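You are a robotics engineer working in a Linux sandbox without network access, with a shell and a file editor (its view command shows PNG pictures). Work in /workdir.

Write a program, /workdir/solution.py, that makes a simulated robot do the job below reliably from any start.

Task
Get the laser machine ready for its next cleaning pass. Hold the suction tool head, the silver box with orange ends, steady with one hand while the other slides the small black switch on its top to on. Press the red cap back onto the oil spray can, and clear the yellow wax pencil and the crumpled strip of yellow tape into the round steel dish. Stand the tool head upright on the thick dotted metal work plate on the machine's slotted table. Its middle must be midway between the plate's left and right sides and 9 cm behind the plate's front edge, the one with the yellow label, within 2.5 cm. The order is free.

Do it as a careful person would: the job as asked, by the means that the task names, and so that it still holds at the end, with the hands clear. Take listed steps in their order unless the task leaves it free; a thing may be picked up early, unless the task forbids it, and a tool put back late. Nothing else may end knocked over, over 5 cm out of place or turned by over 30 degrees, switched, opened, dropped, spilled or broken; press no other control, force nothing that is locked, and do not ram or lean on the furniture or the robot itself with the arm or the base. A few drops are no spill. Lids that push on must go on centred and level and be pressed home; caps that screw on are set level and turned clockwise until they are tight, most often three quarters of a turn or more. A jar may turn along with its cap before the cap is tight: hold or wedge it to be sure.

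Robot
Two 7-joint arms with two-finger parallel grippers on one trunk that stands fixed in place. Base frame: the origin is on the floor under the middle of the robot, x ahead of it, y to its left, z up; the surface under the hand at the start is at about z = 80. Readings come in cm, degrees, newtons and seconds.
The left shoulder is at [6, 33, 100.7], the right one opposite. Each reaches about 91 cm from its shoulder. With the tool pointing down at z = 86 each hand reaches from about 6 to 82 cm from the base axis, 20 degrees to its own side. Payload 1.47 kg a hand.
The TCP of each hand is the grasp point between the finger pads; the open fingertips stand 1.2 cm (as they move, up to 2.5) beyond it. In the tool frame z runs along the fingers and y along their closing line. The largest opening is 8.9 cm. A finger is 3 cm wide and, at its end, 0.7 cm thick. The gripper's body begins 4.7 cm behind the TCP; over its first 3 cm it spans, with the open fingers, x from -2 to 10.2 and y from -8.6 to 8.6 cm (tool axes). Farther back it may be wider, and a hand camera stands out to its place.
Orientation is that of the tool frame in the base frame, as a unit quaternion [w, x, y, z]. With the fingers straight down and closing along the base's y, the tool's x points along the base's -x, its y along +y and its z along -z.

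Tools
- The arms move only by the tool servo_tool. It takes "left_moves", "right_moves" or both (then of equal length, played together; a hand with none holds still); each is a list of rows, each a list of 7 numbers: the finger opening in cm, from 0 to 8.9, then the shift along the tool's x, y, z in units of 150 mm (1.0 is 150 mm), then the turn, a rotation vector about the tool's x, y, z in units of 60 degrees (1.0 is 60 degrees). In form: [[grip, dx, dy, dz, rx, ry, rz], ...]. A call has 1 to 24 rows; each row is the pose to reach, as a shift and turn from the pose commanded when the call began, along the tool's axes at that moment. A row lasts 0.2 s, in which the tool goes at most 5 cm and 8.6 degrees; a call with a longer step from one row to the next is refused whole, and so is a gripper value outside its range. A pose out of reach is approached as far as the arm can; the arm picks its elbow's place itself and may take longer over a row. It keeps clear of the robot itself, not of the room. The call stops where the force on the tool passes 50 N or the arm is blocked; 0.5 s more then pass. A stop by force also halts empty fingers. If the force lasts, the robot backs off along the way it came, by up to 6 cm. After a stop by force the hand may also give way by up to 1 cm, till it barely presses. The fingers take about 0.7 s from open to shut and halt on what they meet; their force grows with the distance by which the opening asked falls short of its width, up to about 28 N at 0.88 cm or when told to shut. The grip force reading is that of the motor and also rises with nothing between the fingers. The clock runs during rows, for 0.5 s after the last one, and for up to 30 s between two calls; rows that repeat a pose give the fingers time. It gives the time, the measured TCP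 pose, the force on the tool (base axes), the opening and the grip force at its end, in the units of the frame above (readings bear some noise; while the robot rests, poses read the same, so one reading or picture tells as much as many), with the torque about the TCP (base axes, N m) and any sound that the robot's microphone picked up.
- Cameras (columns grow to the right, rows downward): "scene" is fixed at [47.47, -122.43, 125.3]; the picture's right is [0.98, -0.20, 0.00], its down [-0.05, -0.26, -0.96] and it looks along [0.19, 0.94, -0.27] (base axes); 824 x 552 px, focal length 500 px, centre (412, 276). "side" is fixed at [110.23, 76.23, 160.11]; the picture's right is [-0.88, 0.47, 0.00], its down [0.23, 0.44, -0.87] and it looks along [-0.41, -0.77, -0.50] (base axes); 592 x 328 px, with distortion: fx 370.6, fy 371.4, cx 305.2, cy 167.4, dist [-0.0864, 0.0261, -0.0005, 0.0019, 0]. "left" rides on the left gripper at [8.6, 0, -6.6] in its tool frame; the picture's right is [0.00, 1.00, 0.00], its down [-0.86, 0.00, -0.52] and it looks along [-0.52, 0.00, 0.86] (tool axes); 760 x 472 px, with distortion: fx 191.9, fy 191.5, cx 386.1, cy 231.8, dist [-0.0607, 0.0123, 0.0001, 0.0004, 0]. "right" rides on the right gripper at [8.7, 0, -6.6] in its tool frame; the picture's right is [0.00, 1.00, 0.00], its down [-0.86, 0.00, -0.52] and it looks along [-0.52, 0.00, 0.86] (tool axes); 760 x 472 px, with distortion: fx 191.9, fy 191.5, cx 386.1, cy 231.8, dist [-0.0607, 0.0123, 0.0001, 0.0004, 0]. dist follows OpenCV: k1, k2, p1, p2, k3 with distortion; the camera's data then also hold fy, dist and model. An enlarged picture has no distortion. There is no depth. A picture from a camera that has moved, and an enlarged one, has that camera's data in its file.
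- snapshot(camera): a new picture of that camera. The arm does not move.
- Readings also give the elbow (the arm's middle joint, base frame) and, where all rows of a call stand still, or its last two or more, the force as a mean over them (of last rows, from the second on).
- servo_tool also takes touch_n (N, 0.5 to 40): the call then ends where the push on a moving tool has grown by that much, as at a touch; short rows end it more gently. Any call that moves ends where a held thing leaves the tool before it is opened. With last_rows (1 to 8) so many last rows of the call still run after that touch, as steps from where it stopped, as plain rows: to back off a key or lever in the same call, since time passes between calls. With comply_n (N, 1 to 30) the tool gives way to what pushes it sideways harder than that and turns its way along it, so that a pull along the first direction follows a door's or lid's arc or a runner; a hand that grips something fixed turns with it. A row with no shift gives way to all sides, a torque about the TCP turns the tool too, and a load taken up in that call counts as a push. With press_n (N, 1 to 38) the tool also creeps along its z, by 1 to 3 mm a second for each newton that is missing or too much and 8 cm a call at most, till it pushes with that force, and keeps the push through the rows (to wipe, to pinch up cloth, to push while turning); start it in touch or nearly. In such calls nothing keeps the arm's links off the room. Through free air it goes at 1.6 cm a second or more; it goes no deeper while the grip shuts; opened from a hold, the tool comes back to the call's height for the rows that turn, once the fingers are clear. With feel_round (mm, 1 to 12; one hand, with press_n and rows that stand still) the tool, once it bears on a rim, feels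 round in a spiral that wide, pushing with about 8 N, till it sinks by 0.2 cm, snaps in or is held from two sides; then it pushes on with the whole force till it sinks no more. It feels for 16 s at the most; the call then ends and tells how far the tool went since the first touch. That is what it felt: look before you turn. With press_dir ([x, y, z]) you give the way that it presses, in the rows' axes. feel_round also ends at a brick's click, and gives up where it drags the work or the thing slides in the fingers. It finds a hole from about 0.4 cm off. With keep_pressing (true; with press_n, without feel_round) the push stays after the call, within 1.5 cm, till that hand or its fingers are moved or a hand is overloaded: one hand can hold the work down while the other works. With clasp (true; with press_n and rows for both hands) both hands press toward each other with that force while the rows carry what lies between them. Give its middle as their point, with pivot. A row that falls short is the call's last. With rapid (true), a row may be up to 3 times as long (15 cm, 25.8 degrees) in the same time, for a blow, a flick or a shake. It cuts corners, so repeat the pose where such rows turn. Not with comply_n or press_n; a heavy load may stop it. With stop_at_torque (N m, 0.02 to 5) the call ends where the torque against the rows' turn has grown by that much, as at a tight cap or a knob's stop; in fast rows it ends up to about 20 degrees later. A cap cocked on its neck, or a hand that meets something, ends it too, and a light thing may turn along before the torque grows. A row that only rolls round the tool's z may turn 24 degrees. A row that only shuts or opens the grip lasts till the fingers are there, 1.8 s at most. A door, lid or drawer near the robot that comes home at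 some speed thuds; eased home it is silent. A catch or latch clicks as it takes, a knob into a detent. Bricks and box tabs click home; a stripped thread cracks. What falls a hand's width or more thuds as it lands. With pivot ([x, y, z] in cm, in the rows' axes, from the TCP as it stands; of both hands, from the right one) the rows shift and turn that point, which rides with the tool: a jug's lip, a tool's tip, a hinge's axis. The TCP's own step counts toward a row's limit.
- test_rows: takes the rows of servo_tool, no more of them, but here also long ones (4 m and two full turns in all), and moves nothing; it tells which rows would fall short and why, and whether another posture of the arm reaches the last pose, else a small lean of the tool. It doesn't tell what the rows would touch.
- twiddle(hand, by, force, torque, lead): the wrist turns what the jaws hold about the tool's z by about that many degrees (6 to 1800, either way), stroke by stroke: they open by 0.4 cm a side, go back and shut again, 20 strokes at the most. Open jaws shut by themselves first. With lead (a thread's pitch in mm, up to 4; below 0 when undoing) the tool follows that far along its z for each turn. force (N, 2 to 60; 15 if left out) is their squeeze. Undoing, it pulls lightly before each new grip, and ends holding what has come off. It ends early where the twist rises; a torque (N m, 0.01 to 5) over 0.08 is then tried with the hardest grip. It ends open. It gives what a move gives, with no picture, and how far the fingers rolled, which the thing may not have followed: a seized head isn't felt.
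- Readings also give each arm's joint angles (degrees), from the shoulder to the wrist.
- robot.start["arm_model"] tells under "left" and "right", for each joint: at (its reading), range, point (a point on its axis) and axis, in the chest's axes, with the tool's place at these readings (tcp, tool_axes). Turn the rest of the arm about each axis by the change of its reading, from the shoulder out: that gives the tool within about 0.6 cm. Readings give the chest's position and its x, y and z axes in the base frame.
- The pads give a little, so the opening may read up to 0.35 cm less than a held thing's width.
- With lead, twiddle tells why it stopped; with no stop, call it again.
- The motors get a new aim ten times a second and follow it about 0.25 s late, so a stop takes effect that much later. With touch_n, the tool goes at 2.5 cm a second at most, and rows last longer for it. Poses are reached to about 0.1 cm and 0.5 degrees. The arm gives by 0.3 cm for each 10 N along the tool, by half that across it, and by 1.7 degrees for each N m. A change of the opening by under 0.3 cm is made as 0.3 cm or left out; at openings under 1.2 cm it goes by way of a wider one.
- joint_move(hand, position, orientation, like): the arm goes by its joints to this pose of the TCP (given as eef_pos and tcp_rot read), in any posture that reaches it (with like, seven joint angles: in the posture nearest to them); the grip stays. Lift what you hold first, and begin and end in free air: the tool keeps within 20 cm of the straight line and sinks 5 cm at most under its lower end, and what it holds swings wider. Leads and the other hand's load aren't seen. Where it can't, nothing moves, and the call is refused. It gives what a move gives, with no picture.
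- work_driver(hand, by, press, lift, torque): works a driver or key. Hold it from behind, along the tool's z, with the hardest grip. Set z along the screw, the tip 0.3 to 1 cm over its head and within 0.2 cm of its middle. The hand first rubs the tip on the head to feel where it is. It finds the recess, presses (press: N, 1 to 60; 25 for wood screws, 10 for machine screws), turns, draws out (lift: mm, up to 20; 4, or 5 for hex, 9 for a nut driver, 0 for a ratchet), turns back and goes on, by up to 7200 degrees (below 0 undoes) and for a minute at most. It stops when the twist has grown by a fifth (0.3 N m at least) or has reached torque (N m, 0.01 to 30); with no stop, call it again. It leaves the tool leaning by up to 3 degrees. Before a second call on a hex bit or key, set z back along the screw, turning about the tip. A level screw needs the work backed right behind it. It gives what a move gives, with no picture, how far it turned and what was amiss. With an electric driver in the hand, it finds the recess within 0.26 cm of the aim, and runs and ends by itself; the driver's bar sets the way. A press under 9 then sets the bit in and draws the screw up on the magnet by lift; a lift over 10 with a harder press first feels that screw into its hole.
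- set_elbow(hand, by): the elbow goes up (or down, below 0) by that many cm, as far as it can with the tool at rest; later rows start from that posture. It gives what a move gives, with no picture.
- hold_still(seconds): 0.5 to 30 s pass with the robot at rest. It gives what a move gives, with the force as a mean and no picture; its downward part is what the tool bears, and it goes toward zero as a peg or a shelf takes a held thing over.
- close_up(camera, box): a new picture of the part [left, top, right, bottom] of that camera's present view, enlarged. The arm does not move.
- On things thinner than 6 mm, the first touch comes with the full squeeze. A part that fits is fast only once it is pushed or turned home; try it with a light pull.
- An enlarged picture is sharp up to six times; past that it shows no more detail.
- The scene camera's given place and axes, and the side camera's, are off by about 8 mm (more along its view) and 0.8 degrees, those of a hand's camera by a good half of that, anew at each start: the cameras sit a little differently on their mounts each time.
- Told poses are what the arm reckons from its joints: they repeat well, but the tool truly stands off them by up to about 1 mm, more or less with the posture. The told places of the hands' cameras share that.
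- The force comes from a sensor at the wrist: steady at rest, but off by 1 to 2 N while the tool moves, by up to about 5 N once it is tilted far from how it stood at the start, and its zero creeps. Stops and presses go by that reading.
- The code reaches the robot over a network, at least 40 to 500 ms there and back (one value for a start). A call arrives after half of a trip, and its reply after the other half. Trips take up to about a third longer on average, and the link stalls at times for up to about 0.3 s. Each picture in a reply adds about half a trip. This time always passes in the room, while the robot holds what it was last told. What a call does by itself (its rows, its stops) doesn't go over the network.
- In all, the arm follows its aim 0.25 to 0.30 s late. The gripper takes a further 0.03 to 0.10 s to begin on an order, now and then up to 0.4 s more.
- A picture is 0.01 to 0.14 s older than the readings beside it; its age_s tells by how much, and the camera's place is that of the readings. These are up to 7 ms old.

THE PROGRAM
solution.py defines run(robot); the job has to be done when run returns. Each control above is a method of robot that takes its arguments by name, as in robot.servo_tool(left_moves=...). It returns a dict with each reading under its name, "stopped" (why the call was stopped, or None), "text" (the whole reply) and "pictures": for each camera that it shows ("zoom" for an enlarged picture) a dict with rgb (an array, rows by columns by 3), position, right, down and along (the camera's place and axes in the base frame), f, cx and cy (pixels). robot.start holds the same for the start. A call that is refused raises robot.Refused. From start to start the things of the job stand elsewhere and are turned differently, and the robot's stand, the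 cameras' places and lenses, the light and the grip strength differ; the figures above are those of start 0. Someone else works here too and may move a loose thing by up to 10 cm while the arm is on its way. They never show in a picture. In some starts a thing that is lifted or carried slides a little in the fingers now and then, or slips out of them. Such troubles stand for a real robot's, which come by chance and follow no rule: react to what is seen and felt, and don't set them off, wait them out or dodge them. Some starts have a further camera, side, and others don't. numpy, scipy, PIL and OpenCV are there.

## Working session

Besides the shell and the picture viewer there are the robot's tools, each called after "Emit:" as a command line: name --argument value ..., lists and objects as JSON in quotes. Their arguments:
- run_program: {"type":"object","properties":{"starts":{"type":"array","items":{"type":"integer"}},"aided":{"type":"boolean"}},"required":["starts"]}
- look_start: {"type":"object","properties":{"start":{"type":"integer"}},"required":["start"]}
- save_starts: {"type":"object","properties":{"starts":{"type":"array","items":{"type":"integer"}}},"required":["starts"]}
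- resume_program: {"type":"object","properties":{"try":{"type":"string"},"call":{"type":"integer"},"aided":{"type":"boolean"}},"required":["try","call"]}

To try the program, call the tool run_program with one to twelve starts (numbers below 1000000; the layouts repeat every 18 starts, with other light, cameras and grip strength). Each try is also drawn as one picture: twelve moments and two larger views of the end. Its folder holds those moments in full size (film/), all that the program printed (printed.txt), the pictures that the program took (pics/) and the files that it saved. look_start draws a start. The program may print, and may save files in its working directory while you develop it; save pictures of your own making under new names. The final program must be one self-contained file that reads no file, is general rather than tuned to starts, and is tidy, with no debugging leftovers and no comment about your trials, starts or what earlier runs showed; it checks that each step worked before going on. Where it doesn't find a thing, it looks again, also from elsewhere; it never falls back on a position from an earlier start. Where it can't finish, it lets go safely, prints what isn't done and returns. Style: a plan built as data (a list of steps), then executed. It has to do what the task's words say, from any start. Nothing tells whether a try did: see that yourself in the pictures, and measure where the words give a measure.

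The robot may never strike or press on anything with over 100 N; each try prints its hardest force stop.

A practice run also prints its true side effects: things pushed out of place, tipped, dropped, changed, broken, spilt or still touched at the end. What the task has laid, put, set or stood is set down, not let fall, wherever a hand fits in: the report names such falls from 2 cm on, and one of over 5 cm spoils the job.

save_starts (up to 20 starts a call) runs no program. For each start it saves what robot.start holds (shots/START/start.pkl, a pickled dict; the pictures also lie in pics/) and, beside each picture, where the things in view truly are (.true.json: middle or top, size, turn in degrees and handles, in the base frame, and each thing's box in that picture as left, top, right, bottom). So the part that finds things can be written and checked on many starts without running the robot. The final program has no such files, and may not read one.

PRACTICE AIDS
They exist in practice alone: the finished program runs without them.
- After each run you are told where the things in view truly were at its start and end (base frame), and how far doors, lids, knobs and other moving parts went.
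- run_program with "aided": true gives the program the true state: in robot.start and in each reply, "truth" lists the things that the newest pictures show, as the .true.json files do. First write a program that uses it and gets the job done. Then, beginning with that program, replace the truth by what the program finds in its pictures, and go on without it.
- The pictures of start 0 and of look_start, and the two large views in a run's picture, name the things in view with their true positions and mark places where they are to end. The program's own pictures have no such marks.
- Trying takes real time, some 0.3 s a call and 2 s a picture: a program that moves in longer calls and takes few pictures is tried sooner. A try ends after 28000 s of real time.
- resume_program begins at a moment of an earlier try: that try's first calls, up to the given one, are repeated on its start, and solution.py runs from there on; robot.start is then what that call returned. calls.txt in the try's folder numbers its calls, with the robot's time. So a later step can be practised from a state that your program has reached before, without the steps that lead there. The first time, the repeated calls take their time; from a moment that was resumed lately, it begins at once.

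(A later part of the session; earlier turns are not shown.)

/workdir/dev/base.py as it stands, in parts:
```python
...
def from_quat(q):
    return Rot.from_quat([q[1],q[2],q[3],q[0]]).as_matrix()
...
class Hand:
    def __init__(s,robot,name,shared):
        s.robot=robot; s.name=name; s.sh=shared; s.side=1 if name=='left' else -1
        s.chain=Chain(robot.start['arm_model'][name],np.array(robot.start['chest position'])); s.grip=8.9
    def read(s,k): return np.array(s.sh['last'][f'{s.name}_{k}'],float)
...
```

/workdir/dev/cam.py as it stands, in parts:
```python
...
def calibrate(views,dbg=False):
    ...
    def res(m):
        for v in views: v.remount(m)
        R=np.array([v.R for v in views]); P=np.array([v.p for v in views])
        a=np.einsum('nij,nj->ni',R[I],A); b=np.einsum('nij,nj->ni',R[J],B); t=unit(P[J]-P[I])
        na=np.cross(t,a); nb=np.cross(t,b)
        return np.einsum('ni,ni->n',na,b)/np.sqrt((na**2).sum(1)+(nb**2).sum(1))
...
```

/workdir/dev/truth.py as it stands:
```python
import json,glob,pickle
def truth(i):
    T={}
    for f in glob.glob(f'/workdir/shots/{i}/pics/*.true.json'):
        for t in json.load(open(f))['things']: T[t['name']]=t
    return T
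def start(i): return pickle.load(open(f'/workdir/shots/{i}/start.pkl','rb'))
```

View /workdir/tmp/a.png

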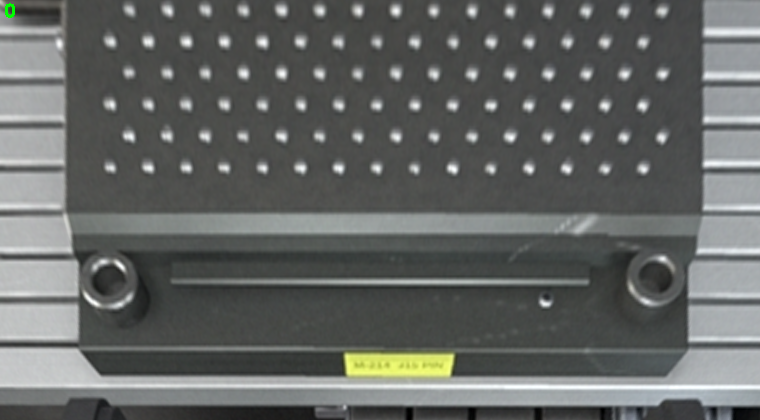

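```bash
cd /workdir; cat > dev/p1_geometry.py <<'EOF'
"""Gets the laser machine ready for its next cleaning pass.

Lengths are in cm and angles in degrees, in the base frame; joint angles are in radians.
"""
from collections import namedtuple
from functools import cached_property
from itertools import combinations, product

import cv2
import numpy as np
from scipy.optimize import least_squares
from scipy.spatial import cKDTree
from scipy.spatial.transform import Rotation


class Trouble(Exception):
    """A step did not go as planned."""


# ---------------------------------------------------------------- geometry

UP = np.array([0.0, 0.0, 1.0])


def norm(v):
    return np.linalg.norm(v, axis=-1)


def unit(v):
    return np.asarray(v, float) / np.maximum(norm(v), 1e-9)[..., None]


def wrap(angle, period=360.0):
    return (angle + period / 2) % period - period / 2


def bearing(v):
    return float(np.degrees(np.arctan2(v[1], v[0])))


def about(axis, angle):
    return Rotation.from_euler(axis, angle, degrees=True).as_matrix()


class Pose(namedtuple("Pose", "pos axes")):
    """A place and three axes (the columns of a rotation matrix)."""

    def __matmul__(self, other):
        return Pose(self.point(other.pos), self.axes @ other.axes)

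    def point(self, local):
        return self.pos + np.asarray(local, float) @ self.axes.T

    def local(self, point):
        return (np.asarray(point, float) - self.pos) @ self.axes

    def inverse(self):
        return Pose(self.local(np.zeros(3)), self.axes.T)

    def shifted(self, by):
        return Pose(self.pos + by, self.axes)

    def backed(self, by):
        return self.shifted(-by * self.axes[:, 2])

    def at_height(self, z):
        return self.shifted((z - self.pos[2]) * UP)

    def toward(self, other, part):
        turn = Rotation.from_matrix(self.axes.T @ other.axes).as_rotvec()
        return Pose(self.pos + part * (other.pos - self.pos),
                    self.axes @ Rotation.from_rotvec(part * turn).as_matrix())

    def gap(self, other):
        """The distance and the angle to another pose."""
        angle = Rotation.from_matrix(self.axes.T @ other.axes).magnitude()
        return float(norm(other.pos - self.pos)), float(np.degrees(angle))

    @property
    def turn(self):
        return bearing(self.axes[:, 1]) - 90.0


def upright(pos, turn=0.0):
    return Pose(np.array(pos, float), about("z", turn))


def tool_pose(pos, heading, lean=0.0):
    """Fingers down, camera on the side of the heading; a lean tips the fingers that way."""
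    axes = about("z", heading) @ about("y", -lean) @ np.diag([1.0, -1.0, -1.0])
    return Pose(np.array(pos, float), axes)


def path_through(poses, step=8.0, turn=25.0):
    """The given poses with evenly spaced ones between them."""
    path = [poses[0]]
    for a, b in zip(poses, poses[1:]):
        n = int(np.ceil(max(*np.divide(a.gap(b), (step, turn)), 1)))
        path += [a.toward(b, k / n) for k in range(1, n + 1)]
    return path


# An upright column: a rectangle of these half sides, grown by the radius, up to its top.
Block = namedtuple("Block", "pose half radius top")


def distance_to_block(points, block):
    across = norm(np.maximum(np.abs(block.pose.local(points)[..., :2]) - block.half, 0))
    across, above = across - block.radius, points[..., 2] - block.top
    outside = np.hypot(np.maximum(across, 0), np.maximum(above, 0))
    return outside + np.minimum(np.maximum(across, above), 0)


EOF
cat > dev/p2_vision.py <<'EOF'
# ---------------------------------------------------------------- pictures

HUES = {"red": (1.0, 10.0), "orange": (35.0, 10.0), "yellow": (61.0, 13.0)}
GRIPPER_SLOPE = 0.72  # below this slope of its rays a hand camera sees the gripper's body


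class View:
    """A hand camera's picture, with the camera's place corrected by its mount error."""

    def __init__(self, picture, mount):
        self.rgb = np.ascontiguousarray(picture["rgb"])
        self.focal = np.array([picture["f"], picture.get("fy", picture["f"])])
        self.centre = np.array([picture["cx"], picture["cy"]]) - 0.5
        self.dist = np.array(picture.get("dist", np.zeros(5)), float)
        axes = np.column_stack([picture["right"], picture["down"], picture["along"]])
        self.told = Pose(np.array(picture["position"], float),
                         Rotation.from_matrix(axes).as_matrix())
        self.size = np.array(self.rgb.shape[1::-1])
        self.layers = {}
        self.remount(mount)

    def remount(self, mount):
        self.pose = self.told @ Pose(mount[:3], Rotation.from_rotvec(mount[3:]).as_matrix())

    def project(self, points):
        """Pixels of base-frame points; those behind the camera or its gripper go far off."""
        x, y, z = np.moveaxis(self.pose.local(points).astype(np.float32), -1, 0)
        hidden = (z < 0.3 * np.hypot(x, y)) | (y > GRIPPER_SLOPE * z)
        z = np.where(hidden, np.inf, z)
        x, y = x / z, y / z
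        if self.dist.any():
            k1, k2, p1, p2, k3 = self.dist.tolist()
            r2 = x * x + y * y
            gain = 1 + r2 * (k1 + r2 * (k2 + r2 * k3))
            x, y = (x * gain + 2 * p1 * x * y + p2 * (r2 + 2 * x * x),
                    y * gain + 2 * p2 * x * y + p1 * (r2 + 2 * y * y))
        pixels = (np.stack([x, y], -1) * self.focal + self.centre).astype(np.float32)
        pixels[hidden] = -1e4
        return pixels

    def shows(self, points, border=4):
        pixels = self.project(points)
        return ((pixels > border) & (pixels < self.size - border)).all(-1)

    def rays(self, pixels):
        flat = ((np.asarray(pixels, float) - self.centre) / self.focal).reshape(-1, 1, 2)
        flat = cv2.undistortPointsIter(flat, np.eye(3), self.dist, None, None,
                                       (cv2.TERM_CRITERIA_COUNT, 20, 0))[:, 0]
        return unit(np.column_stack([flat, np.ones(len(flat))])) @ self.pose.axes.T

    @cached_property
    def hsv(self):
        """Hue, saturation and value, white-balanced on the picture's grey parts."""
        rgb = cv2.GaussianBlur(self.rgb.astype(np.float32), (0, 0), 0.6)
        some = rgb[::4, ::4].reshape(-1, 3)
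        top = some.max(1)
        grey = some[(top > 35) & (top < 235) & (some.min(1) > 0.65 * top)]
        if len(grey) > 200:
            rgb /= np.median(grey / grey.mean(1, keepdims=True), axis=0)
        return cv2.cvtColor(rgb / 255, cv2.COLOR_RGB2HSV)

    def colour(self, name):
        hue, saturation, value = np.moveaxis(self.hsv, -1, 0)
        middle, spread = HUES[name]
        return (np.clip((spread - np.abs(wrap(hue - middle))) / 4 + 0.5, 0, 1)
                * np.clip((saturation - 0.22) / 0.2, 0, 1)
                * np.clip((value - 0.08) / 0.08, 0, 1)).astype(np.float32)

    def edges(self):
        """Each pixel's edge strength (0 to 1) and direction, as a double-angle vector."""
        sigma = 0.7 if self.dist.any() else 1.2
        smooth = cv2.GaussianBlur(self.rgb.astype(np.float32), (0, 0), sigma)
        gx, gy = cv2.Sobel(smooth, -1, 1, 0) / 8, cv2.Sobel(smooth, -1, 0, 1) / 8
        xx, yy, xy = (gx * gx).mean(2), (gy * gy).mean(2), (gx * gy).mean(2)
        slope = np.sqrt(xx + yy) + 1e-3
        return np.dstack([xx - yy, 2 * xy]) / (slope * (slope + 6))[..., None]

    def sample(self, name, pixels, blur=0.0):
        """Reads the edge layer or a colour layer at a table of pixels."""
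        if (name, 0.0) not in self.layers:
            self.layers[name, 0.0] = self.edges() if name == "edges" else self.colour(name)
        if (name, blur) not in self.layers:
            self.layers[name, blur] = cv2.GaussianBlur(self.layers[name, 0.0], (0, 0), blur)
        return cv2.remap(self.layers[name, blur], np.ascontiguousarray(pixels), None,
                         cv2.INTER_LINEAR)


# ---------------------------------------------------------------- camera calibration

def find_features(view):
    """SIFT features of the view, unrolled about the vertical; rays in the camera's axes."""
    size, scale = 900, 440.0

    def directions(row, column):
        x, y = (row - size / 2) / scale, (column - size / 2) / scale
        return unit(np.stack([2 * x, 2 * y, x * x + y * y - 1], -1))

    pixels = view.project(view.pose.pos + 20 * directions(*np.mgrid[:size, :size]))
    seen = ((pixels > 8) & (pixels < view.size - 8)).all(-1).astype(np.uint8)
    grey = cv2.remap(cv2.cvtColor(view.rgb, cv2.COLOR_RGB2GRAY), pixels, None, cv2.INTER_CUBIC)
    sift = cv2.SIFT_create(2500, contrastThreshold=0.012, enable_precise_upscale=True)
    points, codes = sift.detectAndCompute(grey, cv2.erode(seen, np.ones((11, 11), np.uint8)))
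    if len(points) < 10:
        raise Trouble("a hand camera shows next to nothing")
    column, row = np.array([p.pt for p in points]).T
    return directions(row, column) @ view.pose.axes, codes


def calibrate(views):
    """Finds how the camera really sits on its hand, and the points in space that it saw."""
    features = [find_features(view) for view in views]
    matches = []
    for i, j in combinations(range(len(views)), 2):
        if norm(views[i].pose.pos - views[j].pose.pos) > 4:
            for best, second in cv2.BFMatcher().knnMatch(features[i][1], features[j][1], 2):
                if best.distance < 0.75 * second.distance:
                    matches.append((i, j, features[i][0][best.queryIdx],
                                    features[j][0][best.trainIdx]))
    if len(matches) < 100:
        raise Trouble("the views have too little in common to calibrate a camera")
    first, second, rays_a, rays_b = map(np.array, zip(*matches))

    def sight_lines(mount):
        for view in views:
            view.remount(mount)
        pos, axes = map(np.array, zip(*(view.pose for view in views)))
        return (pos[first], np.einsum("nij,nj->ni", axes[first], rays_a),
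                pos[second], np.einsum("nij,nj->ni", axes[second], rays_b))

    def miss(mount):
        pa, a, pb, b = sight_lines(mount)
        na, nb = np.cross(unit(pb - pa), a), np.cross(unit(pb - pa), b)
        return (na * b).sum(1) / np.hypot(norm(na), norm(nb))

    mount, likely = np.zeros(6), np.array([1.0, 1.0, 1.0, 0.02, 0.02, 0.02])
    for gate, noise in ((0.05, 0.008), (0.012, 0.002), (0.005, 0.001)):
        good = np.abs(miss(mount)) < gate
        mount = least_squares(lambda m: np.r_[miss(m)[good] / noise, m / likely], mount,
                              loss="cauchy", x_scale=likely).x
    good = np.abs(miss(mount)) < 0.003
    if good.sum() < 80:
        raise Trouble("the views do not agree on how a camera sits")
    pa, a, pb, b = (part[good] for part in sight_lines(mount))
    across = np.cross(a, b)
    depth = (np.cross(pb - pa, b) * across).sum(1) / np.maximum(norm(across), 1e-6) ** 2
    return mount, (pa + depth[:, None] * a)[(depth > 8) & (norm(across) > 0.2)]


# ---------------------------------------------------------------- what the things look like

def ring(radius, z, centre=(0.0, 0.0), count=32):
    """Short strokes round a level circle."""
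    angle = np.linspace(0, 2 * np.pi, count, endpoint=False)[:, None] + [-0.01, 0.01]
    return np.stack([centre[0] + radius * np.cos(angle), centre[1] + radius * np.sin(angle),
                     np.full_like(angle, z)], -1)


def line(a, b, count):
    """Short strokes along a straight edge."""
    part = (np.arange(count)[:, None] + [0.48, 0.52]) / count
    return np.asarray(a, float) + part[..., None] * np.subtract(b, a)


# Strokes lie on a thing's edges; spots are points that have (+1) or lack (-1) its colour.
Shape = namedtuple("Shape", "strokes colour spots weights")


def shape(strokes, colour=None, has=(), lacks=()):
    weights = [1 / len(has) for _ in has] + [-1 / len(lacks) for _ in lacks]
    return Shape(np.concatenate(strokes), colour, np.array([*has, *lacks]), np.array(weights))


# The tool head: its origin is under its middle, y runs to the end with the ribbed stub.
STUB = np.array([0.17, 5.6, 0.0])
STUB_WIDTH, HEAD_HEIGHT, BODY_HEIGHT = 4.1, 19.4, 12.5
SWITCH = np.array([-0.25, -7.8, BODY_HEIGHT])
SWITCH_HALF, SWITCH_TRAVEL = 0.8, 0.9
END_PROFILE = [(-3.15, 11.2), (-2.4, 12.45), (-1.0, 12.7), (0.6, 12.7), (2.0, 12.1), (3.0, 10.4)]
HEAD = shape(
    [ring(1.76, HEAD_HEIGHT, STUB, 20), ring(2.04, 19.08, STUB, 20), ring(2.52, 12.95, STUB, 16)]
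    + [line((-1.1, y, 12.35), (0.55, y, 12.35), 2)
       for slot in range(-2, 3) for y in -3.0 + 0.8 * slot + np.array([-0.17, 0.17])]
    + [line((a[0], y, a[1]), (b[0], y, b[1]), 1)
       for a, b in zip(END_PROFILE, END_PROFILE[1:]) for y in (-11.15, -10.3, 10.3, 11.15)],
    "orange",
    has=[(x, y, z) for x, z in END_PROFILE for y in (-10.75, 10.75)]
    + list(ring(2.35, 13.2, STUB, 6)[:, 0]),
    lacks=[(0, y, BODY_HEIGHT) for y in (-8, -5, -2, 1)] + [STUB + HEAD_HEIGHT * UP])
SLIDER = shape([line((-0.5, y, 0.45), (0.5, y, 0.45), 5) for y in (-0.85, 0.85)]
               + [line((x, -0.6, 0.45), (x, 0.6, 0.45), 3) for x in (-0.7, 0.7)])

CAN_RADIUS, CAN_HEIGHT, CAP_SEAT = 3.3, 16.2, 13.0
CAN = shape([ring(0.76, 15.98, count=12), ring(1.32, 14.94, count=16), ring(1.6, 14.94, count=20),
             ring(3.22, 12.62, count=36), ring(3.3, 0.4, count=12)])

CAP_HEIGHT = 4.55
CAP_SKIN = np.concatenate([ring(r, z, count=72)[:, 0] for r, z in
                           ((3.28, 0.0), (3.28, 3.9), (3.17, 4.3), (2.9, 4.52))])
CAP = shape([ring(3.17, 4.3), ring(3.28, 0.05, count=16)], "red",
            has=[*ring(2.4, 4.4, count=10)[:, 0], *ring(2.6, 0.8, count=10)[:, 0]],
            lacks=ring(5.2, 2.3, count=12)[:, 0])

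DISH_RADIUS, DISH_HEIGHT, DISH_FLOOR = 7.5, 4.2, 1.4
DISH = shape([ring(7.5, DISH_HEIGHT, count=36), ring(6.28, DISH_FLOOR, count=36)])

# The work plate: its origin is midway along its front edge, level with the dotted top; x runs back.
PLATE_HEIGHT, PLATE_HALF = 14.0, 16.0
LABEL = np.array([0.0, -0.9, -2.8])
PLATE = shape(
    [line((6, y, 0), (40, y, 0), 16) for y in (-15.85, 15.85)]
    + [line((0, y, -1.55), (4, y, -1.55), 3) for y in (-PLATE_HALF, PLATE_HALF)]
    + [line((x, -15, z), (x, 15, z), 10) for x, z in ((0, -3.8), (0, -1.55), (5.85, 0))]
    + [ring(r, 0, (2.55, y), 8) for r in (0.95, 1.4) for y in (-13.7, 13.7)],
    "yellow",
    has=[LABEL + (0, y, z) for y in (-2.2, 0, 2.2) for z in (-0.45, 0.45)],
    lacks=[LABEL + (0, y, z) for y, z in ((-4.2, 0), (4.2, 0), (0, -2.2), (0, 2.2))])


# ---------------------------------------------------------------- finding things

def match(model, views, pos, turn, blur=0.0, edge_weight=1.0):
    """How well the shape fits the views at each of these places and turns (1 is very well)."""
    scores = np.zeros(len(pos))
    for start in range(0, len(pos), 5000):
        part = slice(start, start + 5000)
        axes = about("z", turn[part, None]).transpose(0, 2, 1)
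        if edge_weight:
            ends = model.strokes.reshape(-1, 3) @ axes + pos[part, None]
        if model.colour:
            spots = model.spots @ axes + pos[part, None]
        for view in views:
            if edge_weight:
                pixels = view.project(ends)
                tx, ty = np.moveaxis(unit(pixels[:, 1::2] - pixels[:, ::2]), -1, 0)
                edge = view.sample("edges", (pixels[:, ::2] + pixels[:, 1::2]) / 2, blur)
                along = edge[..., 0] * (ty * ty - tx * tx) - edge[..., 1] * 2 * tx * ty
                scores[part] += edge_weight * along.mean(1)
            if model.colour:
                scores[part] += view.sample(model.colour, view.project(spots), blur) @ model.weights
    return scores / len(views)


def search(model, views, guess, span, step, keep=1, **how):
    """The best poses on a grid of x, y and turn about the guess, each with its score."""
    ticks = [size * np.arange(-round(reach / size), round(reach / size) + 1)
             for reach, size in zip(span, (step[0], step[0], step[1]))]
    grid = np.stack(np.meshgrid(*ticks), -1).reshape(-1, 3)
    pos, turn = guess.pos + grid * (1, 1, 0), guess.turn + grid[:, 2]
    scores, found = match(model, views, pos, turn, **how), []
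    for _ in range(keep):
        best = scores.argmax()
        found.append((scores[best], upright(pos[best], turn[best])))
        scores[(norm(pos - pos[best]) < 2.5) & (np.abs(wrap(turn - turn[best])) < 30)] = -9
    return found


def polish(model, views, guess, step, turns):
    """Closes in on the best pose near the guess; gives its score and the pose."""
    for size, blur in ((step, 1.0), (step / 3, 0.0), (step / 9, 0.0)):
        span = (3 * size, 3 * size, 12 * size * turns)
        (score, guess), = search(model, views, guess, span, (size, 4 * size), blur=blur)
    return score, guess


def locate(model, views, guess, span):
    """Looks for the shape within the span (x, y, turn) of the guess; gives score and pose."""
    if model.colour:
        rough = search(model, views, guess, span, (0.9, 8.0), 4, blur=1.5, edge_weight=0)
    else:
        rough = search(model, views, guess, span, (0.5, 8.0), 4, blur=1.2)
    return max((polish(model, views, pose, 0.3, span[2] > 0) for _, pose in rough),
               key=lambda found: found[0])


def fit_cap(view, pose_of, start):
    """Fits the cap's silhouette to the red in the view; gives the share that agrees and the pose."""
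    ways = about("z", np.arange(0, 360, 7.5)[:, None])[:, :2, 0]
    red, values, errors = view.colour("red") > 0.5, np.array(start, float), np.ones(1)
    for slack in (0.8, 0.3):
        pose = pose_of(values)
        cm = view.focal[0] / view.pose.local(pose.point((0, 0, 2)))[2]
        if not view.shows(pose.point(CAP_SKIN), 0).all():
            return 0.0, pose
        near = np.zeros(red.shape, np.uint8)
        hull = cv2.convexHull(view.project(pose.point(CAP_SKIN)).round().astype(np.int32))
        cv2.fillConvexPoly(near, hull, 1)
        cv2.polylines(near, [hull], True, 1, int(2 * slack * cm) + 1)
        patch = cv2.morphologyEx(near & red, cv2.MORPH_OPEN, np.ones((3, 3), np.uint8))
        if patch.sum() < 6 * cm * cm:
            return 0.0, pose
        seen = (cv2.convexHull(cv2.findNonZero(patch))[:, 0] @ ways.T).max(0) + 0.3

        def misfit(v):
            return ((view.project(pose_of(v).point(CAP_SKIN)) @ ways.T).max(0) - seen) / cm

        fit = least_squares(lambda d: misfit(start + d - 1), values - start + 1, loss="cauchy",
                            f_scale=0.04, diff_step=0.01)
        values, errors = start + fit.x - 1, fit.fun
    return float(np.mean(np.abs(errors) < 0.1)), pose_of(values)


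Strip = namedtuple("Strip", "pose length width")  # the pose's x runs along the strip


def find_strips(view, plane, reach):
    """Long thin yellow things that lie in the plane, within reach (x, y) of its origin."""
    cell = 0.12
    grid = np.stack(np.meshgrid(*(np.arange(-r, r, cell) for r in reach), [0.0]), -1)[:, :, 0]
    yellow = (view.sample("yellow", view.project(plane.point(grid))) > 0.5).astype(np.uint8)
    count, labels = cv2.connectedComponents(cv2.dilate(yellow, np.ones((5, 5), np.uint8)))
    ways, strips = about("z", np.arange(0, 180, 3.0)[:, None])[:, :, 1], []
    for label in range(1, count):
        points = grid[(labels == label) & (yellow > 0)]
        for _ in range(2):
            if len(points) * cell ** 2 < 3:
                break
            some = points[::len(points) // 300 + 1]
            offsets = some @ ways.T
            votes = np.maximum(1 - np.abs(offsets[::4, None] - offsets) / 1.2, 0).sum(1)
            seed, way = np.unravel_index(votes.argmax(), votes.shape)
            on = np.abs(points @ ways[way] - offsets[::4][seed, way]) < 1.3
            middle = points[on].mean(0)
            along = np.linalg.svd(points[on] - middle, full_matrices=False)[2][0]
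            low, high = np.percentile((points[on] - middle) @ along, (0.1, 99.9))
            pose = plane @ upright(middle + (low + high) / 2 * along, bearing(along))
            strips.append(Strip(pose, high - low + cell, on.sum() * cell ** 2 / (high - low + cell)))
            points = points[~on]
    return [strip for strip in strips if 0.3 < strip.width < 2.3]


EOF
cat > dev/p3_arms.py <<'EOF'
# ---------------------------------------------------------------- arms

OPEN = 8.9
CAMERA = np.array([8.65, 0.0, -6.6])
GRIPPER_BODY = np.array([  # balls (x, y, z, radius) in the tool's axes
    (0, -3.2, -7, 2.5), (0, 0, -7, 2.5), (0, 3.2, -7, 2.5), (0, -1.8, -11, 3.4), (0, 1.8, -11, 3.4),
    (0, 0, -15, 4), (0, 0, -20, 4.5), (0, 0, -25, 5), (-4, 0, -10.5, 2.5), (6, 0, -10.5, 1.2),
    (9.2, 0, -7.6, 2.2)])


def tip_reach(opening):
    """How far the fingertips stand beyond the TCP."""
    return float(np.interp(opening, (0, 2, 3, 5, 7, OPEN), (2.4, 2.47, 2.44, 2.23, 1.8, 1.45)))


def gripper_balls(pose, opening):
    half, tip = opening / 2, tip_reach(opening)
    finger = np.array([(-1, half + 0.35, tip - 0.5, 0.5), (1, half + 0.35, tip - 0.5, 0.5),
                       (0, half + 0.5, tip - 2, 1.2), (0, half + 1, tip - 4, 1.4),
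                       (0, 0.45 * half + 4.6, -5.5, 1.8)])
    balls = np.vstack([finger, finger * (1, -1, 1, 1), GRIPPER_BODY])
    return np.column_stack([pose.point(balls[:, :3]), balls[:, 3]])


def distance_between(balls, others):
    apart = norm(balls[:, None, :3] - others[:, :3]) - balls[:, None, 3] - others[:, 3]
    return float(apart.min())


class Chain:
    """An arm's kinematics; each method works on a table of postures at once."""

    def __init__(self, model, chest):
        self.zero, self.limits = np.radians(model["at"]), np.radians(model["range"])
        self.points = chest.point(model["point"])
        self.axes = unit(model["axis"]) @ chest.axes.T
        axes = Rotation.from_matrix(np.array(model["tool_axes"]).T).as_matrix()
        self.tool = chest @ Pose(np.array(model["tcp"]), axes)
        self.skews = [np.cross(np.eye(3), axis) for axis in self.axes]

    def forward(self, postures):
        """The tool's place and axes, and each joint's place and axis."""
        turn, shift, points, axes = np.eye(3)[None], np.zeros((len(postures), 3)), [], []
        for point, axis, skew, angle in zip(self.points, self.axes, self.skews,
                                            (postures - self.zero).T[..., None, None]):
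            points.append(turn @ point + shift)
            turn = turn @ (np.eye(3) + np.sin(angle) * skew + (1 - np.cos(angle)) * (skew @ skew))
            axes.append(turn @ axis)
            shift = points[-1] - turn @ point
        return (turn @ self.tool.pos + shift, turn @ self.tool.axes,
                np.stack(points, 1), np.stack(axes, 1))

    def solve(self, pose, postures, settle=0):
        """Brings postures to the pose, untwisting the arm for `settle` rounds; tells which arrive."""
        low, high = self.limits.T + np.radians([[5], [-5]])
        for turn in range(settle + 40):
            pos, axes, points, joints = self.forward(postures)
            error = np.hstack([(pose.pos - pos) / 30,
                               Rotation.from_matrix(pose.axes @ axes.transpose(0, 2, 1)).as_rotvec()])
            if turn >= settle and np.abs(error).max() < 5e-4:
                break
            slopes = np.concatenate([np.cross(joints, pos[:, None] - points) / 30, joints], 2)
            pull = -0.3 * postures * (0, 0, 1, 0, 0.5, 0, 0.1) * (turn < settle)
            rest = error - np.einsum("nji,nj->ni", slopes, pull)
            gram = slopes.transpose(0, 2, 1) @ slopes + 1e-3 * np.eye(6)
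            change = pull + (slopes @ np.linalg.solve(gram, rest[..., None]))[..., 0]
            change /= np.maximum(1, np.abs(change).max(1, keepdims=True) / 0.4)
            postures = np.clip(postures + change, low, high)
        return postures, norm(error) < 4e-3

    def seeds(self, pose):
        aim = np.radians(bearing(pose.pos - self.points[0])) * np.sign(self.axes[0, 2])
        scatter = np.random.default_rng(0).normal(size=(12, 7)) * (30, 20, 30, 25, 35, 40, 80)
        return np.radians(scatter + (0, 0, 0, 110, 0, 50, 0)) + (aim, 0, 0, 0, 0, 0, 0)

    def strain(self, postures):
        """Grows with a twisted arm and with joints near their ends."""
        room = np.minimum(postures - self.limits[:, 0], self.limits[:, 1] - postures)
        return (postures ** 2 @ (0.05, 0, 1, 0, 0.5, 0, 0.1)
                + 10 * (np.maximum(0.5 - room, 0) ** 2).sum(1))

    def balls(self, posture):
        """The upper arm, forearm and wrist as balls."""
        joints = self.forward(posture[None])[2][0]
        centres = np.vstack([np.linspace(joints[1], joints[2], 5),
                             np.linspace(joints[3], joints[4], 6), joints[6]])
        return np.column_stack([centres, np.full(len(centres), 5.5)])

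    def pose(self, posture):
        pos, axes, _, _ = self.forward(posture[None])
        return Pose(pos[0], axes[0])


class Hand:
    """One arm with its gripper and camera."""

    def __init__(self, robot, name):
        self.robot, self.name, self.reply = robot, name, robot.start
        chest = Pose(np.array(robot.start["chest position"]), np.array(robot.start["chest axes"]).T)
        self.chain = Chain(robot.start["arm_model"][name], chest)
        self.shoulder = self.chain.points[0]
        self.side = np.sign(self.shoulder[1])
        self.pillar = Block(upright(self.shoulder), (0, 0), 7.5, self.shoulder[2] + 6)
        self.opening, self.mount = OPEN, np.zeros(6)

    def read(self, what):
        return np.array(self.reply[f"{self.name}_{what}"], float)

    @property
    def pose(self):
        w, x, y, z = self.read("tcp_rot")
        return Pose(self.read("eef_pos"), Rotation.from_quat([x, y, z, w]).as_matrix())

    @property
    def posture(self):
        return np.radians(self.read("joint angles"))

    @property
    def width(self):
        return float(self.read("grip_width"))

    def heard(self, sound):
        return any(text.startswith("heard") and sound in text
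                   for text in self.reply["text"].splitlines())

    def rows(self, poses):
        rows, here = [], self.pose
        for pose in poses:
            turn = Rotation.from_matrix(here.axes.T @ pose.axes).as_rotvec(degrees=True)
            rows.append([self.opening, *(here.local(pose.pos) / 15).tolist(), *(turn / 60).tolist()])
        return {f"{self.name}_moves": rows}

    def can_follow(self, poses):
        return "every row is in reach" in self.robot.test_rows(**self.rows(poses))["text"]

    def servo(self, goal, step, **options):
        """Goes straight toward the goal; tells why it stopped on the way, if it did."""
        while True:
            path = path_through([self.pose, goal], step, 7.0)[1:]
            self.reply = self.robot.servo_tool(**self.rows(path[:24]), **options)
            if self.reply["stopped"] or len(path) <= 24:
                return self.reply["stopped"]

    def move(self, goal, step=3.5, **options):
        """A straight move that has to arrive."""
        stopped = self.servo(goal, step, **options)
        distance, angle = self.pose.gap(goal)
        if stopped or distance > 1.0 or angle > 4.0:
            raise Trouble(f"the {self.name} hand did not arrive: {stopped or 'out of reach'}")

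    def feel(self, goal, force, step=0.3):
        """A slow move that ends at a touch; tells whether there was one."""
        stopped = self.servo(goal, step, touch_n=force)
        if stopped and "force" not in stopped:
            raise Trouble(f"the {self.name} hand was {stopped}")
        return bool(stopped)

    def grip(self, opening):
        self.opening = float(opening)
        self.reply = self.robot.servo_tool(**{f"{self.name}_moves": [[self.opening] + [0.0] * 6]})

    def swing(self, posture):
        """Goes by the joints to the posture, in stages short enough to keep to that way."""
        stages = int(np.ceil(np.abs(posture - self.posture).max() / np.radians(70)))
        for stage in np.linspace(self.posture, posture, stages + 1)[1:]:
            pose = self.chain.pose(stage)
            x, y, z, w = Rotation.from_matrix(pose.axes).as_quat().tolist()
            self.reply = self.robot.joint_move(hand=self.name, position=pose.pos.tolist(),
                                               orientation=[w, x, y, z],
                                               like=np.degrees(stage).tolist())
            if self.reply["stopped"]:
                raise Trouble(f"the {self.name} hand was {self.reply['stopped']}")

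    def snapshot(self):
        return View(self.robot.snapshot(camera=self.name)["pictures"][self.name], self.mount)

    def close_up(self, wide, points):
        """An enlarged picture of the part of the wide view that holds these points."""
        pixels = wide.project(points)[wide.shows(points, 0)]
        if not len(pixels):
            raise Trouble(f"the {self.name} camera does not point at its target")
        box = np.r_[np.maximum(pixels.min(0) - 10, 0), np.minimum(pixels.max(0) + 10, wide.size)]
        reply = self.robot.close_up(camera=self.name, box=box.round().astype(int).tolist())
        return View(reply["pictures"]["zoom"], self.mount)


EOF
cat > dev/build.sh <<'EOF'
#!/bin/bash
cd /workdir/dev; cat p1_*.py p2_*.py p3_*.py $(ls p4_*.py p5_*.py 2>/dev/null) > prog.py
EOF
chmod +x dev/build.sh; dev/build.sh; cat > tmp/t1.py <<'EOF'
import sys; sys.path.insert(0,'dev')
from prog import *
from truth import *
import time
np.set_printoptions(precision=2,suppress=True,linewidth=200)
for i in range(0,36,2):
    s=start(i); T=truth(i); t=time.time(); row=f'{i}'
    V=[View(s['pictures'][c],np.zeros(6)) for c in('left','right')]
    for n,m,sp in (('suction tool head',HEAD,180),('penetrating oil can',CAN,0),('lid',CAP,0),('steel parts dish',DISH,0),('metal work plate',PLATE,16)):
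        g=upright((40,-5,80)) if m is not PLATE else upright((82,-20,94))
        sc,p=locate(m,V,g,(28,62,sp) if m is not PLATE else (20,40,sp))
        c=np.array(T[n]['centre'][:2]) if n in T else np.full(2,np.nan)
        if m is PLATE: c=c-[23.15,2.8]
        row+=f' | {n[-4:]} {sc:.2f} {norm(p.pos[:2]-c):.1f} {wrap(p.turn):.0f}'
    S=[st for v in V for st in find_strips(v,upright((40,-5,80.4)),(32,68)) if st.length>8]
    row+=' '+str([(round(float(st.length),1),round(float(st.width),1),round(float(min(norm(st.pose.pos-T[k]['centre']) for k in('wax pencil','crumpled tape'))),1)) for st in S])
    print(row,round(time.time()-t,1))
EOF
python3 tmp/t1.py
```

```text
0 | head 1.01 0.4 1 |  can 0.31 0.6 0 | lid 1.39 nan 0 | dish 0.55 0.2 0 | late 0.86 0.6 11 [(12.8, 2.1, 0.9), (11.9, 1.5, 0.7), (13.0, 2.2, 0.5), (12.1, 1.4, 0.2)] 3.1
2 | head 1.16 0.5 2 |  can 0.28 0.3 0 | lid 1.25 0.4 0 | dish 0.51 0.2 0 | late 1.19 0.6 1 [(12.2, 1.6, 0.2), (13.3, 2.1, 0.2), (12.2, 1.1, 0.6)] 3.0
4 | head 1.15 0.4 1 |  can 0.28 0.5 0 | lid 1.38 0.5 0 | dish 0.49 0.4 0 | late 0.79 0.7 -0 [(13.5, 2.3, 0.4), (12.4, 1.8, 0.5), (12.1, 1.2, 0.6)] 2.9
6 | head 1.37 0.3 1 |  can 0.34 0.7 0 | lid 1.41 0.6 0 | dish 0.58 0.8 0 | late 1.20 0.0 -3 [(13.1, 1.8, 1.1), (13.0, 2.2, 0.8), (12.0, 1.5, 0.3), (12.7, 1.8, 0.3)] 3.1
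8 | head 0.98 0.5 0 |  can 0.30 0.4 0 | lid 1.35 nan 0 | dish 0.48 0.3 0 | late 0.63 0.6 12 [(13.8, 2.2, 1.0), (12.3, 1.3, 0.7), (13.6, 2.3, 0.8), (12.1, 1.3, 0.8)] 2.9
10 | head 1.22 0.4 0 |  can 0.32 0.5 0 | lid 1.33 0.5 0 | dish 0.56 0.3 0 | late 0.89 0.5 0 [(13.1, 2.3, 0.3), (12.4, 1.5, 0.3), (12.9, 1.9, 0.5), (11.9, 1.1, 0.5)] 3.0
12 | head 1.09 0.4 -1 |  can 0.33 1.2 0 | lid 1.12 nan 0 | dish 0.50 0.8 0 | late 0.72 2.3 -1 [(13.1, 2.1, 0.8), (12.4, 1.4, 0.6), (13.3, 2.0, 0.8), (12.4, 1.6, 0.4)] 2.9
14 | head 0.97 0.3 1 |  can 0.26 22.2 0 | lid 1.05 nan 0 | dish 0.49 0.6 0 | late 1.10 0.7 -3 [(13.4, 2.2, 1.4), (12.6, 1.1, 1.6), (12.7, 1.9, 0.5), (11.9, 1.0, 0.6)] 2.9
16 | head 1.28 0.2 0 |  can 0.42 0.7 0 | lid 1.41 nan 0 | dish 0.61 0.4 0 | late 0.74 1.4 -3 [(13.2, 2.1, 0.4), (12.3, 1.7, 0.3), (15.7, 1.7, 1.7), (13.3, 1.8, 0.4)] 2.9
18 | head 1.08 0.1 -1 |  can 0.27 38.6 0 | lid 1.25 0.3 0 | dish 0.42 0.8 0 | late 0.72 0.5 3 [(12.4, 1.9, 0.7), (13.3, 2.2, 0.2), (12.3, 1.5, 0.1)] 2.9
20 | head 1.23 0.3 0 |  can 0.36 0.4 0 | lid 1.43 0.4 0 | dish 0.62 0.4 0 | late 1.13 0.3 -3 [(13.1, 2.2, 0.2), (12.3, 1.5, 0.2), (13.0, 2.1, 0.2), (11.8, 1.1, 0.4)] 2.8
22 | head 1.24 0.1 1 |  can 0.38 0.4 0 | lid 1.45 0.2 0 | dish 0.64 0.2 0 | late 0.73 1.1 -3 [(13.1, 2.2, 0.5), (12.5, 1.5, 0.2), (13.0, 2.1, 0.7), (11.9, 1.1, 0.3)] 3.0
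24 | head 1.10 0.2 -1 |  can 0.29 0.1 0 | lid 1.27 0.6 0 | dish 0.47 0.2 0 | late 1.17 0.1 -3 [(12.8, 1.8, 0.4), (12.7, 2.0, 0.7), (11.4, 2.0, 27.1), (12.3, 1.7, 0.6), (12.6, 1.9, 0.7)] 2.8
26 | head 1.07 0.4 -1 |  can 0.32 0.5 0 | lid 1.32 0.0 0 | dish 0.62 0.4 0 | late 0.71 1.4 -3 [(13.8, 2.0, 0.4), (12.1, 1.0, 0.5), (13.6, 2.1, 0.8), (12.1, 1.1, 0.2)] 2.9
28 | head 1.35 0.3 -0 |  can 0.37 0.2 0 | lid 1.51 0.2 0 | dish 0.57 0.2 0 | late 0.82 0.5 -0 [(13.2, 2.2, 0.3), (12.3, 1.5, 0.3), (13.0, 2.0, 0.3), (11.9, 1.2, 0.3)] 2.9
30 | head 0.92 0.7 1 |  can 0.33 1.1 0 | lid 1.11 nan 0 | dish 0.51 1.1 0 | late 0.70 1.8 5 [(13.0, 2.1, 1.2), (12.1, 2.1, 14.0), (8.3, 0.8, 13.5), (12.0, 1.5, 1.0), (13.1, 1.9, 0.3), (11.3, 1.6, 1.0)] 2.9
32 | head 1.26 0.3 1 |  can 0.33 0.1 0 | lid 1.30 0.4 0 | dish 0.53 0.2 0 | late 0.89 0.3 -3 [(12.9, 2.3, 0.6), (12.3, 1.1, 0.3), (12.9, 2.0, 0.6), (11.9, 1.1, 0.5)] 2.9
34 | head 0.93 0.9 3 |  can 0.32 1.2 0 | lid 1.13 0.7 0 | dish 0.45 0.5 0 | late 0.66 0.7 -3 [(16.1, 2.1, 2.7), (13.7, 1.8, 1.4), (15.8, 1.8, 2.2), (13.2, 1.8, 0.5)] 2.9
```

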